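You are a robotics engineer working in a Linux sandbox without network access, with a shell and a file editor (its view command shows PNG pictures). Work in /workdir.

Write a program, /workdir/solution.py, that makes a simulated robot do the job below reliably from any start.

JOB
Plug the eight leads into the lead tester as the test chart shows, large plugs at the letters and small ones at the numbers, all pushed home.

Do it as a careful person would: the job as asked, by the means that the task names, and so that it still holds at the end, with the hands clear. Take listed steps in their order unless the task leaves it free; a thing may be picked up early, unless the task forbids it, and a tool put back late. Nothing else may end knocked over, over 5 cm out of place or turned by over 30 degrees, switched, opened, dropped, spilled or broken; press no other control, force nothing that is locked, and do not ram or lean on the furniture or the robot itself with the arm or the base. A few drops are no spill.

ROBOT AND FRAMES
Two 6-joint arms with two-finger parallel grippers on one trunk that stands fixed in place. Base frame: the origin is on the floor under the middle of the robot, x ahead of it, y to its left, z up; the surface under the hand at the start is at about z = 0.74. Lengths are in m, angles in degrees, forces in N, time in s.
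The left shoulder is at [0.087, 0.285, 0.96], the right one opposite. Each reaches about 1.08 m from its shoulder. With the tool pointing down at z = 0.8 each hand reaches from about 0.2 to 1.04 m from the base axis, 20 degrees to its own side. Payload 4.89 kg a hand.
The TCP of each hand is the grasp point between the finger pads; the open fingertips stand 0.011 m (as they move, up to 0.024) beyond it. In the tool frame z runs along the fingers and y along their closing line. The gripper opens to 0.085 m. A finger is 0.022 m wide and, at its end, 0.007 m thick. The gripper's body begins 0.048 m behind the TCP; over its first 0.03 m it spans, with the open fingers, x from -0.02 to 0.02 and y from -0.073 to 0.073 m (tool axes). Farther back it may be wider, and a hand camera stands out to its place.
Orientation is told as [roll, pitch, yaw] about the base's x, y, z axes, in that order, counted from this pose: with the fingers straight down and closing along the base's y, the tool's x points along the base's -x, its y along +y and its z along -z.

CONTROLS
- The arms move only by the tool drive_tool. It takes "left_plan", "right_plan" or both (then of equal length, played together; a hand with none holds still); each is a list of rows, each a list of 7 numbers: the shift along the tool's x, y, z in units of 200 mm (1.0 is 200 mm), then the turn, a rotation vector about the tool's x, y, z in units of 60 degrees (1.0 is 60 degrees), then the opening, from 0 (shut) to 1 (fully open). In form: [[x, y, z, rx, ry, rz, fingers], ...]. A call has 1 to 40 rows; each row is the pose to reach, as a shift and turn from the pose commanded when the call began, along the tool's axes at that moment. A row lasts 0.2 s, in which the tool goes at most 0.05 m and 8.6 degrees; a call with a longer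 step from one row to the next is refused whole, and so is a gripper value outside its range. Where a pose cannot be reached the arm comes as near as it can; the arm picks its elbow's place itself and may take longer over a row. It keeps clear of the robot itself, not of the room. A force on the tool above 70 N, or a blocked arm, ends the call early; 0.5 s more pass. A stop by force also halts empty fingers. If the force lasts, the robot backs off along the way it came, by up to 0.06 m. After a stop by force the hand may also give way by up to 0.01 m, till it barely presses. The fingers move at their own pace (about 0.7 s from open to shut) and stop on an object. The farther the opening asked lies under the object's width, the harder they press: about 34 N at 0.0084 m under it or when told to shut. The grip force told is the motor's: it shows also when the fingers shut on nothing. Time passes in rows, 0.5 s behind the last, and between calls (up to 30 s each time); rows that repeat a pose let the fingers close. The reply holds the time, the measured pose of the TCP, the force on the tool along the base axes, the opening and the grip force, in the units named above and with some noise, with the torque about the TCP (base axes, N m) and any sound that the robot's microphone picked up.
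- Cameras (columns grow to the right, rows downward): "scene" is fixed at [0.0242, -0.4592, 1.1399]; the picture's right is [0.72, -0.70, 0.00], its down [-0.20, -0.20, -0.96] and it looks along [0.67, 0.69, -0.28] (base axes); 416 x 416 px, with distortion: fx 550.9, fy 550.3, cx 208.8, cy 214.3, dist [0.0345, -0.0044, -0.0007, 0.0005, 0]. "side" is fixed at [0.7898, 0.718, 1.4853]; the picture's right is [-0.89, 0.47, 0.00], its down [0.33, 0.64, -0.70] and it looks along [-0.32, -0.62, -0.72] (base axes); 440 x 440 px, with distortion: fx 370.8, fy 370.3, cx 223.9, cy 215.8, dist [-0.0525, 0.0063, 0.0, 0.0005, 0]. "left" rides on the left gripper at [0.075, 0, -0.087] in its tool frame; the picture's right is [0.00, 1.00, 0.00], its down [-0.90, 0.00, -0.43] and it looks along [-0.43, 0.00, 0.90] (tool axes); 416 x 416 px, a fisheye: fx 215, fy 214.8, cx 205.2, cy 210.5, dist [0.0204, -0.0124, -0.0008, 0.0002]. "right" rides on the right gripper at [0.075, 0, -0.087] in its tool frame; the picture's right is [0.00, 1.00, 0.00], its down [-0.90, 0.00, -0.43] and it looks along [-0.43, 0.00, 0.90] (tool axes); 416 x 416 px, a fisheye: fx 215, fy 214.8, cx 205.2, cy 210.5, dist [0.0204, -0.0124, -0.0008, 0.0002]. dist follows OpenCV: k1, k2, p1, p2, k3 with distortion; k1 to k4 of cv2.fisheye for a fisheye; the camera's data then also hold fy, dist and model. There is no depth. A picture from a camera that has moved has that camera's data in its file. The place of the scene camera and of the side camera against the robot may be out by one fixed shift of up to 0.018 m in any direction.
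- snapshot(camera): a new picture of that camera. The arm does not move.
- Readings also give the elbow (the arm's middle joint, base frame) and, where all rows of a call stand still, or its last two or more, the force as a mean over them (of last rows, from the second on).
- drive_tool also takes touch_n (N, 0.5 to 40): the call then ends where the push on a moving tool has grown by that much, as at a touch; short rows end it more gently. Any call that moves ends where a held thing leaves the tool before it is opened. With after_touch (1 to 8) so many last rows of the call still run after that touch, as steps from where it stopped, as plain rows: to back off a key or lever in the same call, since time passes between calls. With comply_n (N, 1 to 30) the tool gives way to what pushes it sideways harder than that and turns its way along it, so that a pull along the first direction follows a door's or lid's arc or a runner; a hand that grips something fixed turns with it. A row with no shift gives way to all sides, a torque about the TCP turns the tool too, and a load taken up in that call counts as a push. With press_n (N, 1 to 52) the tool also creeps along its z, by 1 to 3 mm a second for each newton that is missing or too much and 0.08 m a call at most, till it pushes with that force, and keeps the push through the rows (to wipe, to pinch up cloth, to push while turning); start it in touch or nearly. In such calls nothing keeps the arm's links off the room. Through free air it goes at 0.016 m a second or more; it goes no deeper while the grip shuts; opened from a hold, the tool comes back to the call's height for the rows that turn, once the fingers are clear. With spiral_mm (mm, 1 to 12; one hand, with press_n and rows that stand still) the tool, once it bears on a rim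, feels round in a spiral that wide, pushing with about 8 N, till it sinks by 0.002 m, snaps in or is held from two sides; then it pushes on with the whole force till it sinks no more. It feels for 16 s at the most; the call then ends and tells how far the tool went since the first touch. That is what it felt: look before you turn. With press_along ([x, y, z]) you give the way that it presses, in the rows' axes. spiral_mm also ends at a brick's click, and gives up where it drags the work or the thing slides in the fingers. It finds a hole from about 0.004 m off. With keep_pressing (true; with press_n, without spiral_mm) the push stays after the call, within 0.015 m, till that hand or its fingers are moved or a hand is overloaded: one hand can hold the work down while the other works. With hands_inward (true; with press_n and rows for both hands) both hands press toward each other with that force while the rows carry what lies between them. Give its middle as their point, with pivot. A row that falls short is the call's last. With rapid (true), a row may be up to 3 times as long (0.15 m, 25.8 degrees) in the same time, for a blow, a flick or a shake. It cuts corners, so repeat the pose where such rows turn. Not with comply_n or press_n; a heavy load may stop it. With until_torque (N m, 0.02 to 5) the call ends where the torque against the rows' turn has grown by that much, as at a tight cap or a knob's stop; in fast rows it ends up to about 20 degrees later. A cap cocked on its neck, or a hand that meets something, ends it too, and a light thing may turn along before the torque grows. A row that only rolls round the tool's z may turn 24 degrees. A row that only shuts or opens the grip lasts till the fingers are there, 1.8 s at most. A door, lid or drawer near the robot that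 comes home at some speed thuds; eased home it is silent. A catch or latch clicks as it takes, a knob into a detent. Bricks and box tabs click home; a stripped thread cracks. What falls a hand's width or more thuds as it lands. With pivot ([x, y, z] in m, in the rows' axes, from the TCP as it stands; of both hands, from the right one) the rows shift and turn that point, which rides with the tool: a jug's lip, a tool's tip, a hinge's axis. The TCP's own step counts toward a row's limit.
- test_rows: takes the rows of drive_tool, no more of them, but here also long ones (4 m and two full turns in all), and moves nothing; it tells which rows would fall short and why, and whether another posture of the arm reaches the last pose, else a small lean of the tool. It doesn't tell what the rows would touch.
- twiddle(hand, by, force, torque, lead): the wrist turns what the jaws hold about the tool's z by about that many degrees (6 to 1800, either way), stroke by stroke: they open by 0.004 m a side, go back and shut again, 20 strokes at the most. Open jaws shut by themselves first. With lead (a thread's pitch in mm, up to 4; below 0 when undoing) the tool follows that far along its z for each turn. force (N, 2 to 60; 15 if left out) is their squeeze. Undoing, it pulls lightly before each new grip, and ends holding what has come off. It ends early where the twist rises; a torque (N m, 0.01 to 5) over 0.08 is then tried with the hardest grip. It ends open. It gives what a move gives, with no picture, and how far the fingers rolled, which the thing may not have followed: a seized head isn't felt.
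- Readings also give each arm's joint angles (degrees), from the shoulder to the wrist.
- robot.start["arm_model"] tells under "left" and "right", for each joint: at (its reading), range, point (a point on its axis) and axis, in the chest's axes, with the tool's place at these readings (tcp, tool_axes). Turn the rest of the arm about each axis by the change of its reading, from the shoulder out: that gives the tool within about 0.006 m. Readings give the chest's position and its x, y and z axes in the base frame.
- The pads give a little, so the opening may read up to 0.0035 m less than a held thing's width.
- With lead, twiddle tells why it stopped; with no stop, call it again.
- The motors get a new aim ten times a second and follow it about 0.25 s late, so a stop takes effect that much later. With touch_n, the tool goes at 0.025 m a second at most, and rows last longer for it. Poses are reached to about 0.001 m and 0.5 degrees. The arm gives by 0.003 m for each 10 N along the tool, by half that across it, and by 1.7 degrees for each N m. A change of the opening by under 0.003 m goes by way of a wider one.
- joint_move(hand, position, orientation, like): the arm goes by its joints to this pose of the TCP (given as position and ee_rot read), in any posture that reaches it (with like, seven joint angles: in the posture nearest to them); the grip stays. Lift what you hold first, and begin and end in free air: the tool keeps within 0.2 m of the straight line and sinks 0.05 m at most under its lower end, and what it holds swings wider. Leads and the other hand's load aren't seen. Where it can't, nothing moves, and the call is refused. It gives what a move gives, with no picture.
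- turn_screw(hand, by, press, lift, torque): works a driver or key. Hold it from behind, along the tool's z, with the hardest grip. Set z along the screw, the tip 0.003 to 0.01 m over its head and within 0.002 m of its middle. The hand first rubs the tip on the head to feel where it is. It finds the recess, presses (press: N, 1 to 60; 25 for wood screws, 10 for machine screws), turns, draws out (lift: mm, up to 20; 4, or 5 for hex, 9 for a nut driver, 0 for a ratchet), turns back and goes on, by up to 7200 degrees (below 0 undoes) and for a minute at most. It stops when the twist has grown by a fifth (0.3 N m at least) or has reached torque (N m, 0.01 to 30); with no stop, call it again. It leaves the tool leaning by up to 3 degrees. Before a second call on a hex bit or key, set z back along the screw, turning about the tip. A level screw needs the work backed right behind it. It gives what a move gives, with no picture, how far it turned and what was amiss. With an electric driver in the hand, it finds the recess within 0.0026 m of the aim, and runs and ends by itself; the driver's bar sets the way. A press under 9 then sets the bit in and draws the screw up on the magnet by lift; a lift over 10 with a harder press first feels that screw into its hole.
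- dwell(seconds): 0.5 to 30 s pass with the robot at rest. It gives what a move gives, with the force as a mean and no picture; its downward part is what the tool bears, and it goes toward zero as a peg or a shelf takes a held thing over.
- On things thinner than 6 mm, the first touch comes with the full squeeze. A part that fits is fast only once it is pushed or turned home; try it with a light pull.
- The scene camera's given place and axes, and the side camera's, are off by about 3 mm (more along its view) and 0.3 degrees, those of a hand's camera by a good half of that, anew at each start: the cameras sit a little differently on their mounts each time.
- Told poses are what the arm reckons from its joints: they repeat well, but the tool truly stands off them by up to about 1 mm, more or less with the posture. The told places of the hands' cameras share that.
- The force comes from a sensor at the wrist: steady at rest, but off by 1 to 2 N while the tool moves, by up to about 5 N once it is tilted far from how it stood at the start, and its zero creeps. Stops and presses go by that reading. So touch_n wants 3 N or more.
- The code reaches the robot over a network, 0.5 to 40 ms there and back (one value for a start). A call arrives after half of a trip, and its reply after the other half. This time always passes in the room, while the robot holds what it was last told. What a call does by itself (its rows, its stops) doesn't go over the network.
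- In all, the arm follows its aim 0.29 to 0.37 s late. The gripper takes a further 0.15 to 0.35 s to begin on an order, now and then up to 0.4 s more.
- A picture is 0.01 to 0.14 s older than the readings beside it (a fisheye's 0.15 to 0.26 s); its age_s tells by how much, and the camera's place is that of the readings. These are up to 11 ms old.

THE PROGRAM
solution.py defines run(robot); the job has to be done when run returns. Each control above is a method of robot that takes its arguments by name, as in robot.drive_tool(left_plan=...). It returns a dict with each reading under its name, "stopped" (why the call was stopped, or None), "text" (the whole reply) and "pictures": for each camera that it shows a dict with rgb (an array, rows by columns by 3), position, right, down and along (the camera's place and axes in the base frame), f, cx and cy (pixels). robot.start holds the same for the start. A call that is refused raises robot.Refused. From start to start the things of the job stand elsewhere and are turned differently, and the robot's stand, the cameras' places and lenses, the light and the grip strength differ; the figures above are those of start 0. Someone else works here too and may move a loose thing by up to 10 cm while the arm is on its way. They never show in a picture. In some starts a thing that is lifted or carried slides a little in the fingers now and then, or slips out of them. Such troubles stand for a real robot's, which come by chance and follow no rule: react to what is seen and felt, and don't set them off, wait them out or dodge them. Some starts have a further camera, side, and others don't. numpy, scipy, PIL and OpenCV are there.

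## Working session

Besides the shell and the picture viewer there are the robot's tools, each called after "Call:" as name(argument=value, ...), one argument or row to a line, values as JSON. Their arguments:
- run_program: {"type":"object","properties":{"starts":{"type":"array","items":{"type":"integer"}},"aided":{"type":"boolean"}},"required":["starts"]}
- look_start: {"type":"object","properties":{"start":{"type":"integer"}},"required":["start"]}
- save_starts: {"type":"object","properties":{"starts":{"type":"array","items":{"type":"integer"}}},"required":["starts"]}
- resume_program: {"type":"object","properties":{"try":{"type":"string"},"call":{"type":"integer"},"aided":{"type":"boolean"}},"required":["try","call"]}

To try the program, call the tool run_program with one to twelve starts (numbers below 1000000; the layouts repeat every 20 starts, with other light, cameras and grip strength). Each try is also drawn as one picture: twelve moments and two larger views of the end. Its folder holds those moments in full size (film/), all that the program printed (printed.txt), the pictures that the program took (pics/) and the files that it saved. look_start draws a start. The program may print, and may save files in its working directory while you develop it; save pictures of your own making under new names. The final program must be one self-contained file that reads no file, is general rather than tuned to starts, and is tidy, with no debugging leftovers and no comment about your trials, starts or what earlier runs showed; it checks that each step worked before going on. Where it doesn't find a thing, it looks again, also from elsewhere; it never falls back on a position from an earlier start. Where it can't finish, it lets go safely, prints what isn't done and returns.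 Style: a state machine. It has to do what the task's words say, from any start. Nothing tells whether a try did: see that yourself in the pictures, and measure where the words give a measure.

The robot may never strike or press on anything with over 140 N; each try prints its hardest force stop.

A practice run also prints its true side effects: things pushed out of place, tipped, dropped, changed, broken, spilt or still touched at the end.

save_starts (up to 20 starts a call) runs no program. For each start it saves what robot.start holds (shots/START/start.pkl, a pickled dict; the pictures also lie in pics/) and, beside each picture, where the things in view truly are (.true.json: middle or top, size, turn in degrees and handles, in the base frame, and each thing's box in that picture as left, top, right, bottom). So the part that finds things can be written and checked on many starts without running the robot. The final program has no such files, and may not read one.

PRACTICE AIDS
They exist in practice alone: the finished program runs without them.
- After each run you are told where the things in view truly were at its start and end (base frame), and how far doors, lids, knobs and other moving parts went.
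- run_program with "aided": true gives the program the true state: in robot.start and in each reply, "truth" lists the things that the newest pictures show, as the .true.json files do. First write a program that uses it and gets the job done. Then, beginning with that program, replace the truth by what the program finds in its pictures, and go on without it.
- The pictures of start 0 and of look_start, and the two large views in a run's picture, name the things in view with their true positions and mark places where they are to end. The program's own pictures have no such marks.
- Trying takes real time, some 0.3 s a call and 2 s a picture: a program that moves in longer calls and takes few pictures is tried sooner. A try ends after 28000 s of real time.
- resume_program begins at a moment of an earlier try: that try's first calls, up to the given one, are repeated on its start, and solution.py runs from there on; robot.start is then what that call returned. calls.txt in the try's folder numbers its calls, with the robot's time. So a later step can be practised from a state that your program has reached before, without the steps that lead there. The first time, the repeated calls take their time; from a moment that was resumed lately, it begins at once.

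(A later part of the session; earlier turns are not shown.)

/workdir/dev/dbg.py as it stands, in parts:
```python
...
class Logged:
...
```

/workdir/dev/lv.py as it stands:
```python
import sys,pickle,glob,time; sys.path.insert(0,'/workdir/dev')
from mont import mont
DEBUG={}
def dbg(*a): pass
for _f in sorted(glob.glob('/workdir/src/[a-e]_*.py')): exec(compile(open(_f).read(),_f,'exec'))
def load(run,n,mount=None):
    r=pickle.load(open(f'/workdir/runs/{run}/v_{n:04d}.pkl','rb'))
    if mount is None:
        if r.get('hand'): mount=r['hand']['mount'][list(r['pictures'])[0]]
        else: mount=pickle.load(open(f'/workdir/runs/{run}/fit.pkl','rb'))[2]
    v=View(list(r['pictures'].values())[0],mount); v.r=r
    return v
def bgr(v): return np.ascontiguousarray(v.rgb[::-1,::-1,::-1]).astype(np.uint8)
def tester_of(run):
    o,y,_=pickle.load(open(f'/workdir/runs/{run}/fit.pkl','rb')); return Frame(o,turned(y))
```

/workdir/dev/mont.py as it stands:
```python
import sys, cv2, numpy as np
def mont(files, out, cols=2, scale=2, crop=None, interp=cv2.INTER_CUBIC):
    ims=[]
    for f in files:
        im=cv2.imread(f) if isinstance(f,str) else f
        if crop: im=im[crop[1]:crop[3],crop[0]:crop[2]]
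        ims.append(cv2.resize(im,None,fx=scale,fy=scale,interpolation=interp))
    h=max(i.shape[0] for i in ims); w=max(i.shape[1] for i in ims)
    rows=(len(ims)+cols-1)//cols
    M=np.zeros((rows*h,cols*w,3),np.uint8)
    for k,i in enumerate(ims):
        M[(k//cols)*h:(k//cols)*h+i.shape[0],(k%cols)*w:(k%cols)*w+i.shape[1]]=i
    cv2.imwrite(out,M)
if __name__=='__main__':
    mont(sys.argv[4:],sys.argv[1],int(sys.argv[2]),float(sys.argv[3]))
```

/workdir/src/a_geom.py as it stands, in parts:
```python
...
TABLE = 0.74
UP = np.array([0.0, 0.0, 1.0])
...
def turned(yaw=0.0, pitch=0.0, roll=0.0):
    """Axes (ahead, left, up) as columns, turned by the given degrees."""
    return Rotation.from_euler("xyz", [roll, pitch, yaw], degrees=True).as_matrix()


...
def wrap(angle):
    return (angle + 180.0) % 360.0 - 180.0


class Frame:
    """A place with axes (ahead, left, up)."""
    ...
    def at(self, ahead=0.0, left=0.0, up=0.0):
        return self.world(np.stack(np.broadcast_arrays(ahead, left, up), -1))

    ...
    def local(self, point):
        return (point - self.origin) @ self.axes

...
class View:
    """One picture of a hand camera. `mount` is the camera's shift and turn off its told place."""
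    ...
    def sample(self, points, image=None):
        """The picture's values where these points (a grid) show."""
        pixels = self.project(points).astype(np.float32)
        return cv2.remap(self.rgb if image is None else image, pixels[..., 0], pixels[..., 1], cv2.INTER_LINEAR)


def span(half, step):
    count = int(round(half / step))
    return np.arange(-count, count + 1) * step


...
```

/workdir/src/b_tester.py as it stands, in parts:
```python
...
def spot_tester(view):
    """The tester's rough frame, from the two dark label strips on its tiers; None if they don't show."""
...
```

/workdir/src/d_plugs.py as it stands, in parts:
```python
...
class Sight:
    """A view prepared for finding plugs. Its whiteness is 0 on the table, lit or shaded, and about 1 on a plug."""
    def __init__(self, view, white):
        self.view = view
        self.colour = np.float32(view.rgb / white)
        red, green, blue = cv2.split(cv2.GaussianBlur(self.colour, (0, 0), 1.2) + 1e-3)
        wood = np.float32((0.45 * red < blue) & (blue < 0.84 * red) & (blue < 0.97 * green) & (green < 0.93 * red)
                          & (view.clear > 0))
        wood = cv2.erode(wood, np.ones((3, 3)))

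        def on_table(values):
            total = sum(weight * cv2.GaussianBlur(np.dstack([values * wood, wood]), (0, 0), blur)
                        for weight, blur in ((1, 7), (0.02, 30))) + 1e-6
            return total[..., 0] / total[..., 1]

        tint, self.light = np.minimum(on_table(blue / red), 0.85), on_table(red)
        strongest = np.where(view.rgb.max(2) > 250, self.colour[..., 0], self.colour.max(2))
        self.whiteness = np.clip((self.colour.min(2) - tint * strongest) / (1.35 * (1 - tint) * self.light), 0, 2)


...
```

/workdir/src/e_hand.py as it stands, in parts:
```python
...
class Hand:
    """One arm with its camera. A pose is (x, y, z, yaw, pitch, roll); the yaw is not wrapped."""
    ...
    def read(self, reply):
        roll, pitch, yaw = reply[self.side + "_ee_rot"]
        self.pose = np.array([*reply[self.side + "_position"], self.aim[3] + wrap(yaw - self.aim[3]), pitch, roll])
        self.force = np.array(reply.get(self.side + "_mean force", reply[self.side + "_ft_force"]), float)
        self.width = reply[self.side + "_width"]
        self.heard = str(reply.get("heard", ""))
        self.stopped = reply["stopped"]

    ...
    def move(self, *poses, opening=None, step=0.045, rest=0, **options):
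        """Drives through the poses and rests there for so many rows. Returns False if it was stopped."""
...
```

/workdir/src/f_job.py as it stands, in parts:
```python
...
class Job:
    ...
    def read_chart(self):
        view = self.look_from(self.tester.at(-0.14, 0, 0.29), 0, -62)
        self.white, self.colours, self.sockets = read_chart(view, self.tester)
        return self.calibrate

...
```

View /workdir/v/a.png

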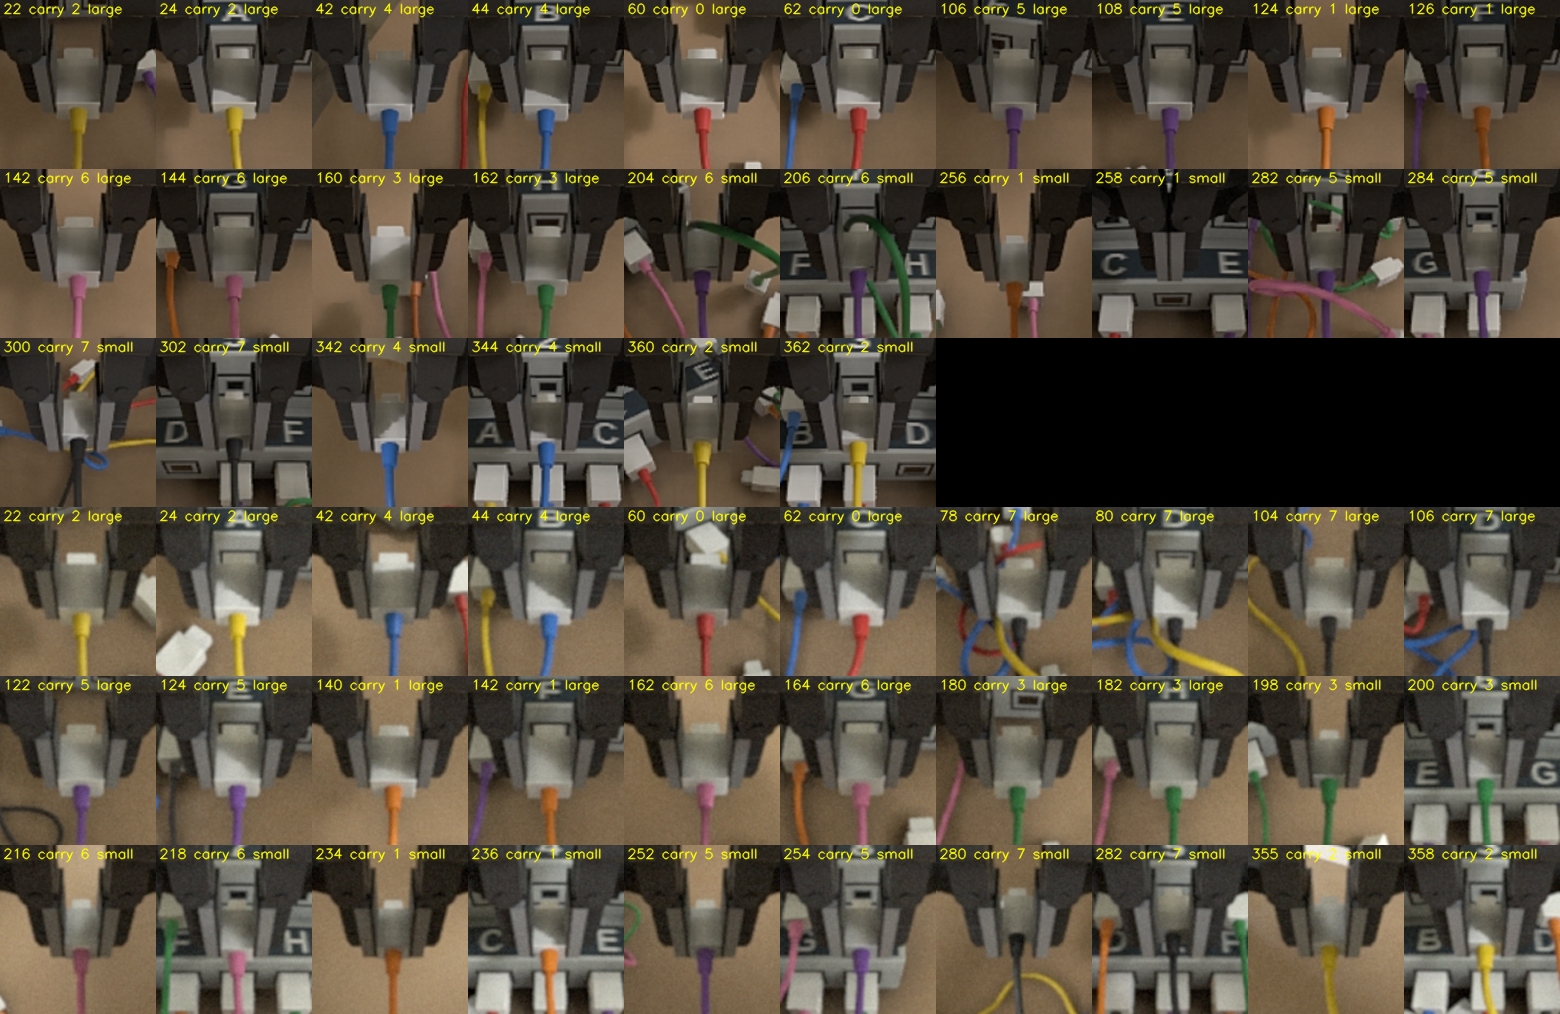

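```bash
cd /workdir && cat > dev/m10.py <<'E'
from lv import *
ims=[]
for s in range(int(sys.argv[1]),int(sys.argv[2])):
    st=pickle.load(open(f'/workdir/shots/{s}/start.pkl','rb'))
    V=[View(st['pictures'][k],np.zeros(6)) for k in ('left','right')]
    t=spot_tester(V[0])
    step=0.0015
    P=Frame([t.origin[0]-0.14,t.origin[1]-0.02,TABLE+0.004],turned()).at(-span(0.21,step)[:,None],-span(0.42,step)[None])
    W=[v.sample(P,v.clear)*1.0/(np.linalg.norm(P-v.position,axis=-1))**12+1e-9 for v in V]
    im=sum(v.sample(P)*w[...,None] for v,w in zip(V,[W[0]>=W[1],W[0]<W[1]]))
    im=np.uint8(255*np.clip(im/np.percentile(im,99),0,1)**0.8)[...,::-1].copy()
    cv2.putText(im,f'{s} x{t.origin[0]:.2f} y{t.origin[1]:.2f} {t.yaw:.0f}',(3,15),0,0.55,(0,255,255),1,cv2.LINE_AA)
    ims.append(im)
mont(ims,'/workdir/v/a.png',3,1)
E
cd dev && python m10.py 0 20
```

```text
(no output)
```

View /workdir/v/a.png

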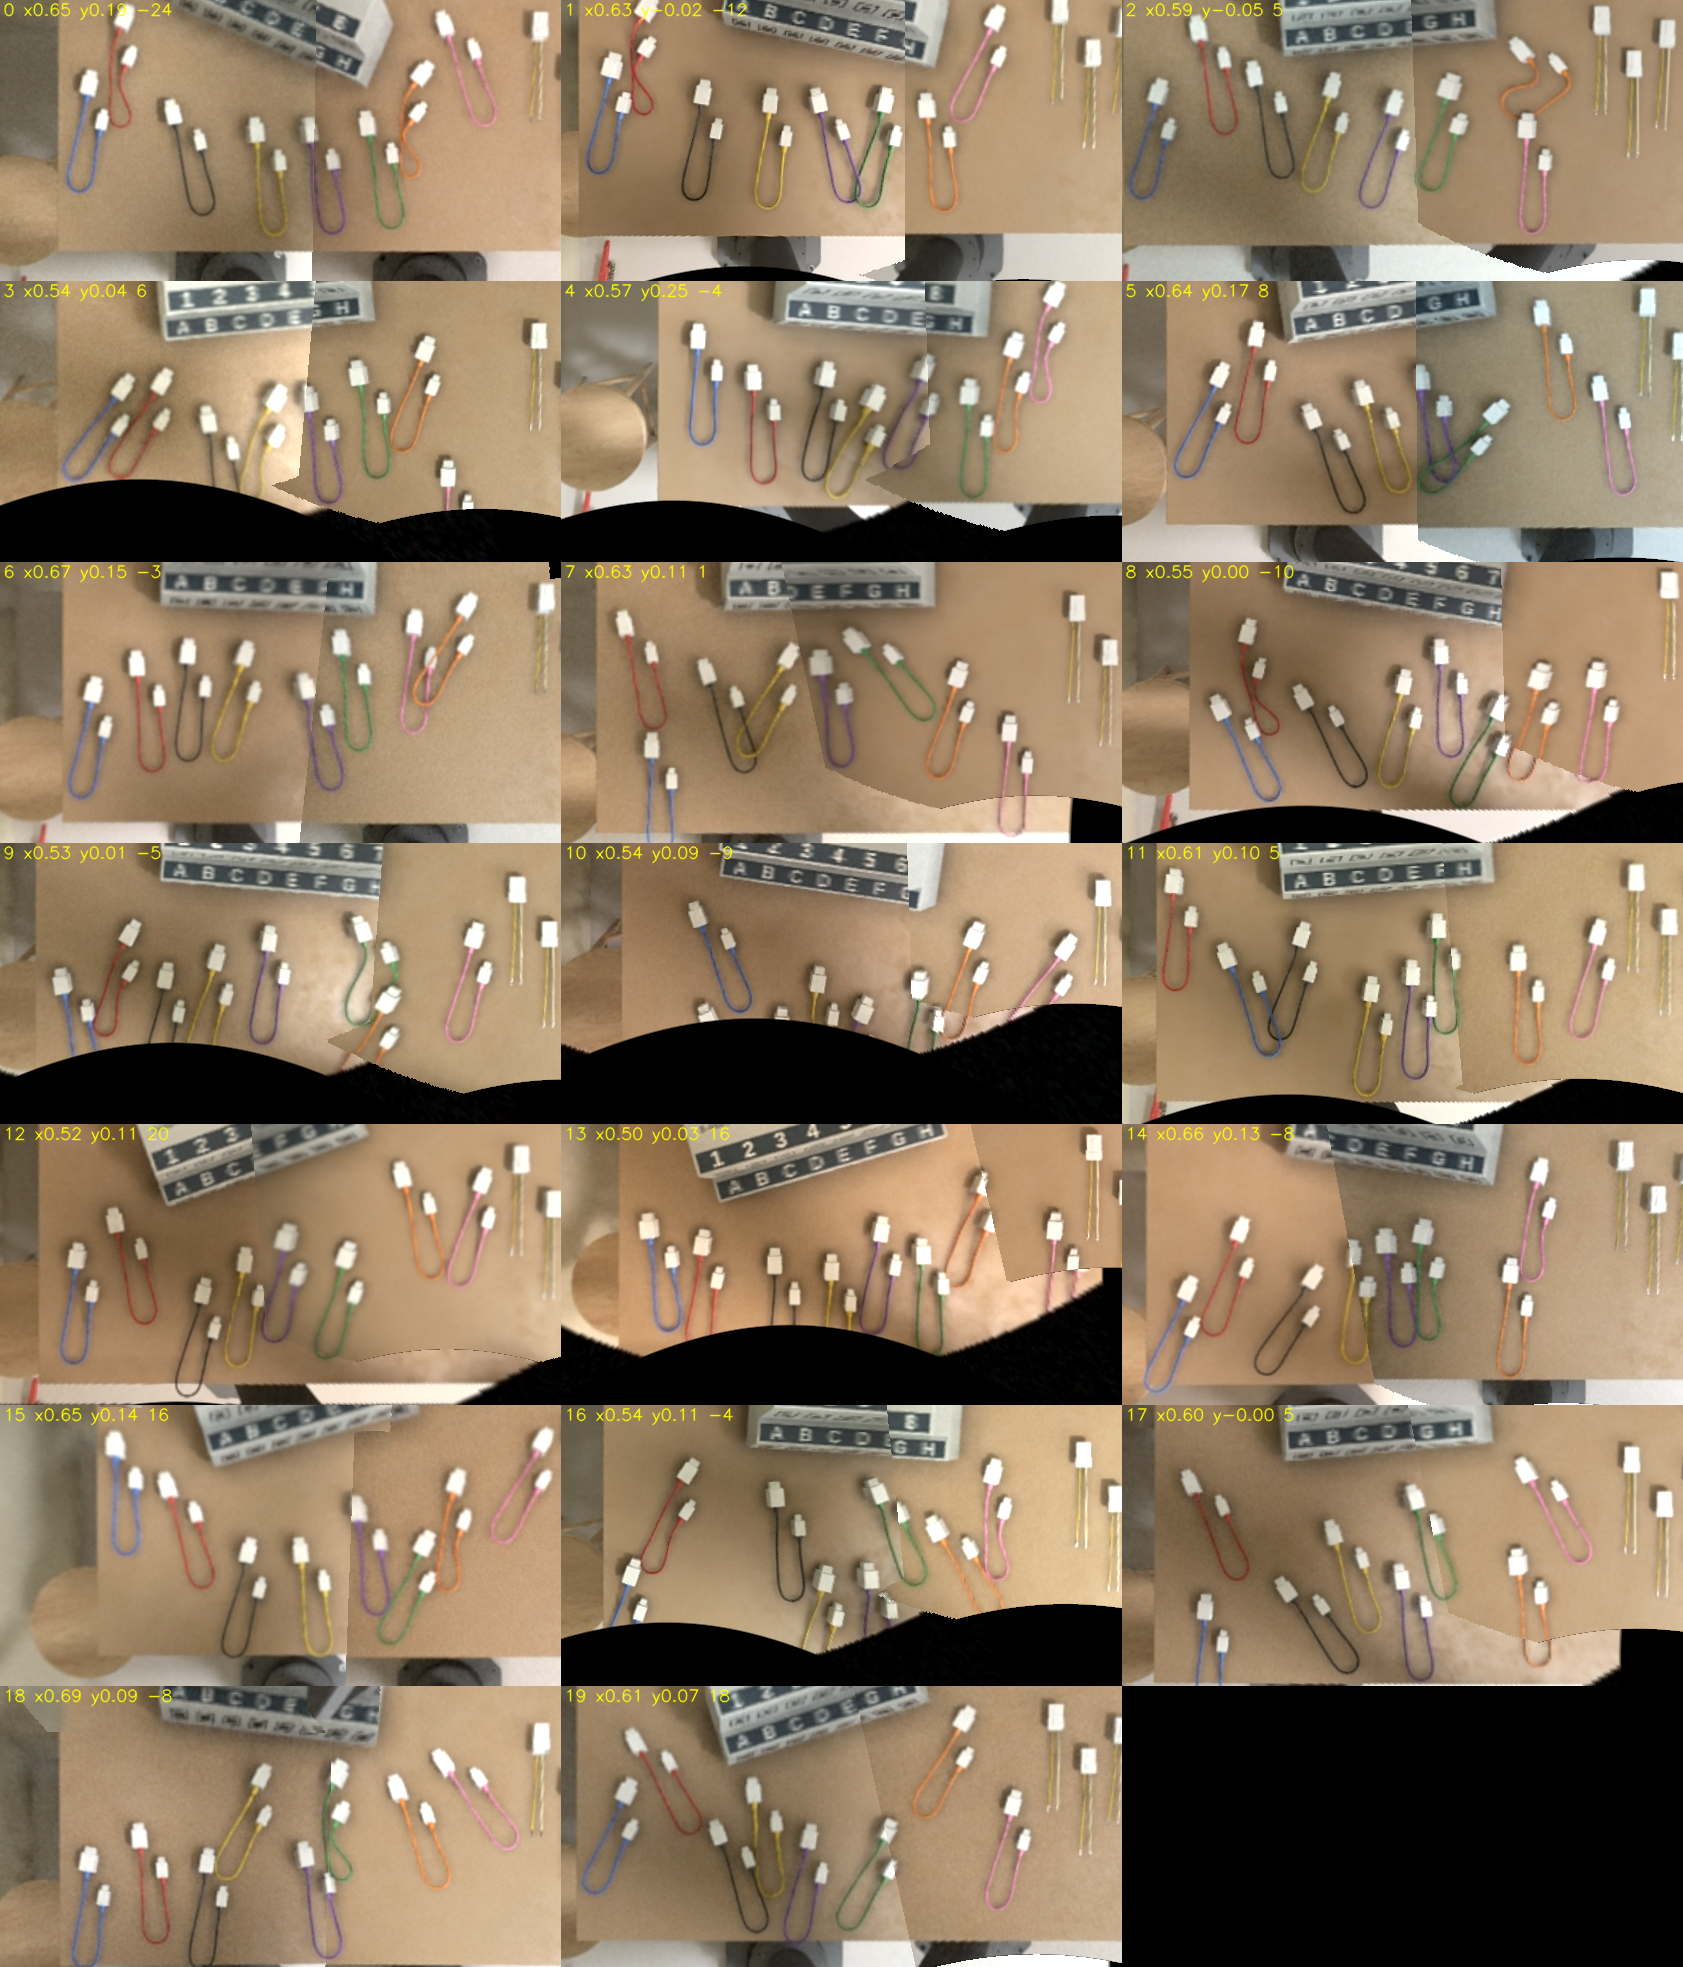

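```bash
cd /workdir && cat > dev/e7.py <<'E'

def run(robot):
    robot = Logged(robot)
    L, R = Hand(robot, 'left'), Hand(robot, 'right')
    R.move([0.55, -0.6, 1.25, 0])
    th = {t['name']: t for t in robot.start['truth']}
    t = th['blue lead large plug']; c = np.array(t['centre']); y = t['yaw']+90
    print(c, y)
    a = turned(y)[:, 0]
    L.move([*(c+0.1*UP), y], [*(c+0.04*UP-0.002*a), y], opening=0.032)
    L.move([*(c+0.0195*UP-0.002*a), y], touch_n=6)
    L.move(opening=0)
    def tell(tag):
        L.move(rest=2)
        r = robot.snapshot(camera='left')
        s = [t for t in r['truth'] if t['name'] == 'blue lead small plug']
        if not s:
            s = [t for t in robot.snapshot(camera='scene')['truth'] if t['name'] == 'blue lead small plug']
        if not s: print(tag, 'unseen'); return
        s = s[0]; p = np.array(s['centre'])
        print(tag, (lane.local(p)*1000).round().astype(int), round(wrap(s['yaw']+90-lane.yaw)), s['tilt'], end=' | ')
    lane = Frame([0.43, 0.17, TABLE], turned(-90))
    def P(s, h, l=0, dy=0): return [*lane.at(s, l, h+0.019), lane.yaw+dy]
    L.move([*L.aim[:2], TABLE+0.32, y], step=0.025)
    for name, path in [('line', [P(0.19, 0.04)]), ('arc', [P(0.08, 0.21), P(0.15, 0.13), P(0.19, 0.04)]), ('short', [P(0.10, 0.04)]), ('vert', [P(0.03, 0.04)]),
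                       ('early', [P(0.02, 0.22), P(0.11, 0.14), P(0.14, 0.04)]), ('early2', [P(0.02, 0.22), P(0.11, 0.14), P(0.14, 0.04)])]:
        L.move(P(0, 0.30), step=0.03, rest=3); tell(name+' hang')
        L.move(P(0, 0.26), *path, step=0.02); tell('laid')
        e = L.aim.copy()
        d = -60 if name in ('line', 'short', 'early') else 60
        L.move([*e[:3], e[3]+d]); tell(f'turn{d}')
        L.move(e); print()
    L.move([*e[:2], TABLE+0.027, e[3]]); L.move(opening=0.032); L.move([*e[:2], 0.9, e[3]])
E
cat src/a_geom.py dev/dbg.py src/b_tester.py src/e_hand.py dev/e7.py > solution.py
```

```text
(no output)
```

Call:
run_program(
  starts=[10],
  aided=true,
)

```text
start 10: the program ran to its end; ended at 110 s after 68 calls; force stops 0; side effects: none; picture: runs/010_start10/film.png
truly, at the start (base frame, m): red test lead middle [0.258, 0.218, 0.743]; red lead large plug middle [0.346, 0.271, 0.747], turned -65.0 degrees; red lead small plug middle [0.314, 0.223, 0.746], turned -66.0 degrees; orange test lead middle [0.366, -0.101, 0.743]; orange lead large plug middle [0.466, -0.126, 0.747], turned -112.0 degrees; orange lead small plug middle [0.409, -0.135, 0.746], turned -112.0 degrees; yellow test lead middle [0.299, 0.102, 0.745]; yellow lead large plug middle [0.401, 0.11, 0.747], turned -99.0 degrees; yellow lead small plug middle [0.348, 0.087, 0.746], turned -99.0 degrees; green test lead middle [0.289, -0.043, 0.743]; green lead large plug middle [0.392, -0.043, 0.747], turned -96.0 degrees; green lead small plug middle [0.34, -0.067, 0.746], turned -96.0 degrees; blue test lead middle [0.406, 0.242, 0.743]; blue lead large plug middle [0.498, 0.287, 0.747], turned -70.0 degrees; blue lead small plug middle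 [0.462, 0.242, 0.746], turned -70.0 degrees; purple test lead middle [0.259, 0.072, 0.744]
truly, at the end (base frame, m): red test lead middle [0.258, 0.218, 0.743]; red lead large plug middle [0.346, 0.271, 0.747], turned -65.0 degrees; red lead small plug middle [0.314, 0.223, 0.746], turned -65.0 degrees; orange test lead middle [0.366, -0.101, 0.743]; orange lead large plug middle [0.466, -0.126, 0.747], turned -112.0 degrees; orange lead small plug middle [0.409, -0.135, 0.746], turned -112.0 degrees; yellow test lead middle [0.299, 0.102, 0.745]; yellow lead large plug middle [0.401, 0.11, 0.747], turned -99.0 degrees; yellow lead small plug middle [0.348, 0.087, 0.746], turned -99.0 degrees; green test lead middle [0.289, -0.043, 0.743]; green lead large plug middle [0.392, -0.043, 0.747], turned -96.0 degrees; green lead small plug middle [0.34, -0.067, 0.746], turned -96.0 degrees; blue test lead middle [0.469, 0.143, 0.744]; blue lead large plug middle [0.43, 0.029, 0.748], turned 178.0 degrees; blue lead small plug middle [0.415, 0.228, 0.746], turned 55.0 degrees; purple test lead middle [0.259, 0.072, 0.744]
[0.498 0.287 0.747] 20.0
line hang [-74 -14  72] -161 13 | laid [-47 -17   6] -146 90 | turn-60 [13  0  6] -122 90 | 
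arc hang [-77  -7  71] -165 10 | laid [-22  -9   6] -136 90 | turn60 [-24 -16   6] -153 90 | 
short hang [-63  -6  69] -171 13 | laid [-64 -15   6] -109 90 | turn-60 [-62 -14   6] -111 90 | 
vert hang [-76  -8  70] -171 12 | laid [-72 -32   6] -63 90 | turn60 [-73 -81   6] -62 90 | 
early hang [-71 -13  71] -174 15 | laid [-50  -3   6] -128 90 | turn-60 [-35   3   6] -123 90 | 
early2 hang [-74   0  69] -176 11 | laid [-50  -1   6] -129 90 | turn60 [-57 -10   6] -145 90 |
```

```bash
cd /workdir && python - <<'E'
s=open('src/d_plugs.py').read()
s=s.replace('''        self.whiteness = np.clip((self.colour.min(2) - tint * strongest) / (1.35 * (1 - tint) * self.light), 0, 2)
''','''        signed = (self.colour.min(2) - tint * strongest) / (1.35 * (1 - tint) * self.light)
        self.whiteness = np.clip(signed, 0, 2)
        dark = 1 - red / cv2.morphologyEx(red, cv2.MORPH_CLOSE, np.ones((9, 9)))
        self.taken = np.float32((np.abs(cv2.GaussianBlur(signed, (0, 0), 0.8)) > 0.24) | (dark > 0.2))
''')
open('src/d_plugs.py','w').write(s)
E
cat > dev/t9.py <<'E'
from lv import *
ims=[]
for run in ['008_start3','008_start5','008_start8','008_start17']:
    t=tester_of(run); white,cols,_=read_chart(load(run,5),t)
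    for n in (15,17,19):
        v=load(run,n); s=Sight(v,white)
        ims.append(cv2.cvtColor(np.uint8(s.taken*(155+100*v.clear)),cv2.COLOR_GRAY2BGR)[::-1,::-1].copy())
mont(ims,'/workdir/v/a.png',4,1)
E
cd dev && python t9.py; python - <<'E'
import pickle
s=pickle.load(open('/workdir/shots/0/start.pkl','rb'))
print(s['arm_model']['left']['range'])
E
grep -n "spot" ../runs/009_start8/log.txt | awk '$NF!="" {print}' | grep -E " (5|6) -?[0-9]+$" | sed -n '1,200p' | awk 'NR%4==0' | cut -c1-110
```

```text
[[-170.0, 170.0], [-95.0, 112.0], [0.0, 0.0], [2.0, 164.0], [-66.0, 273.0], [-170.0, 170.0], [-175.0, 175.0]]
70:    spot [ 0.487 -0.074] large 0.95 0.98 [0.37 0.24 0.46] 5 2
183:    spot [ 0.437 -0.103] small 0.97 0.99 [0.49 0.33 0.64] 5 3
233:    spot [ 0.437 -0.106] small 0.93 0.99 [0.36 0.24 0.43] 5 2
258:    spot [ 0.449 -0.311] large 0.96 0.98 [0.75 0.42 0.55] 6 -10
336:    spot [ 0.392 -0.33 ] small 0.92 0.97 [0.73 0.43 0.54] 6 -10
373:    spot [ 0.447 -0.307] large 0.97 0.97 [0.96 0.57 0.76] 6 -10
470:    spot [ 0.402 -0.192] small 0.84 0.82 [0.69 0.38 0.52] 6 -71
552:    spot [ 0.429 -0.078] small 0.91 0.93 [0.44 0.29 0.51] 5 7
597:    spot [ 0.429 -0.073] small 0.91 0.92 [0.54 0.36 0.72] 5 -6
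666:    spot [ 0.427 -0.064] small 0.95 0.97 [0.43 0.3  0.55] 5 -7
855:    spot [ 0.419 -0.132] small 0.92 0.98 [0.56 0.31 0.39] 6 -60
```

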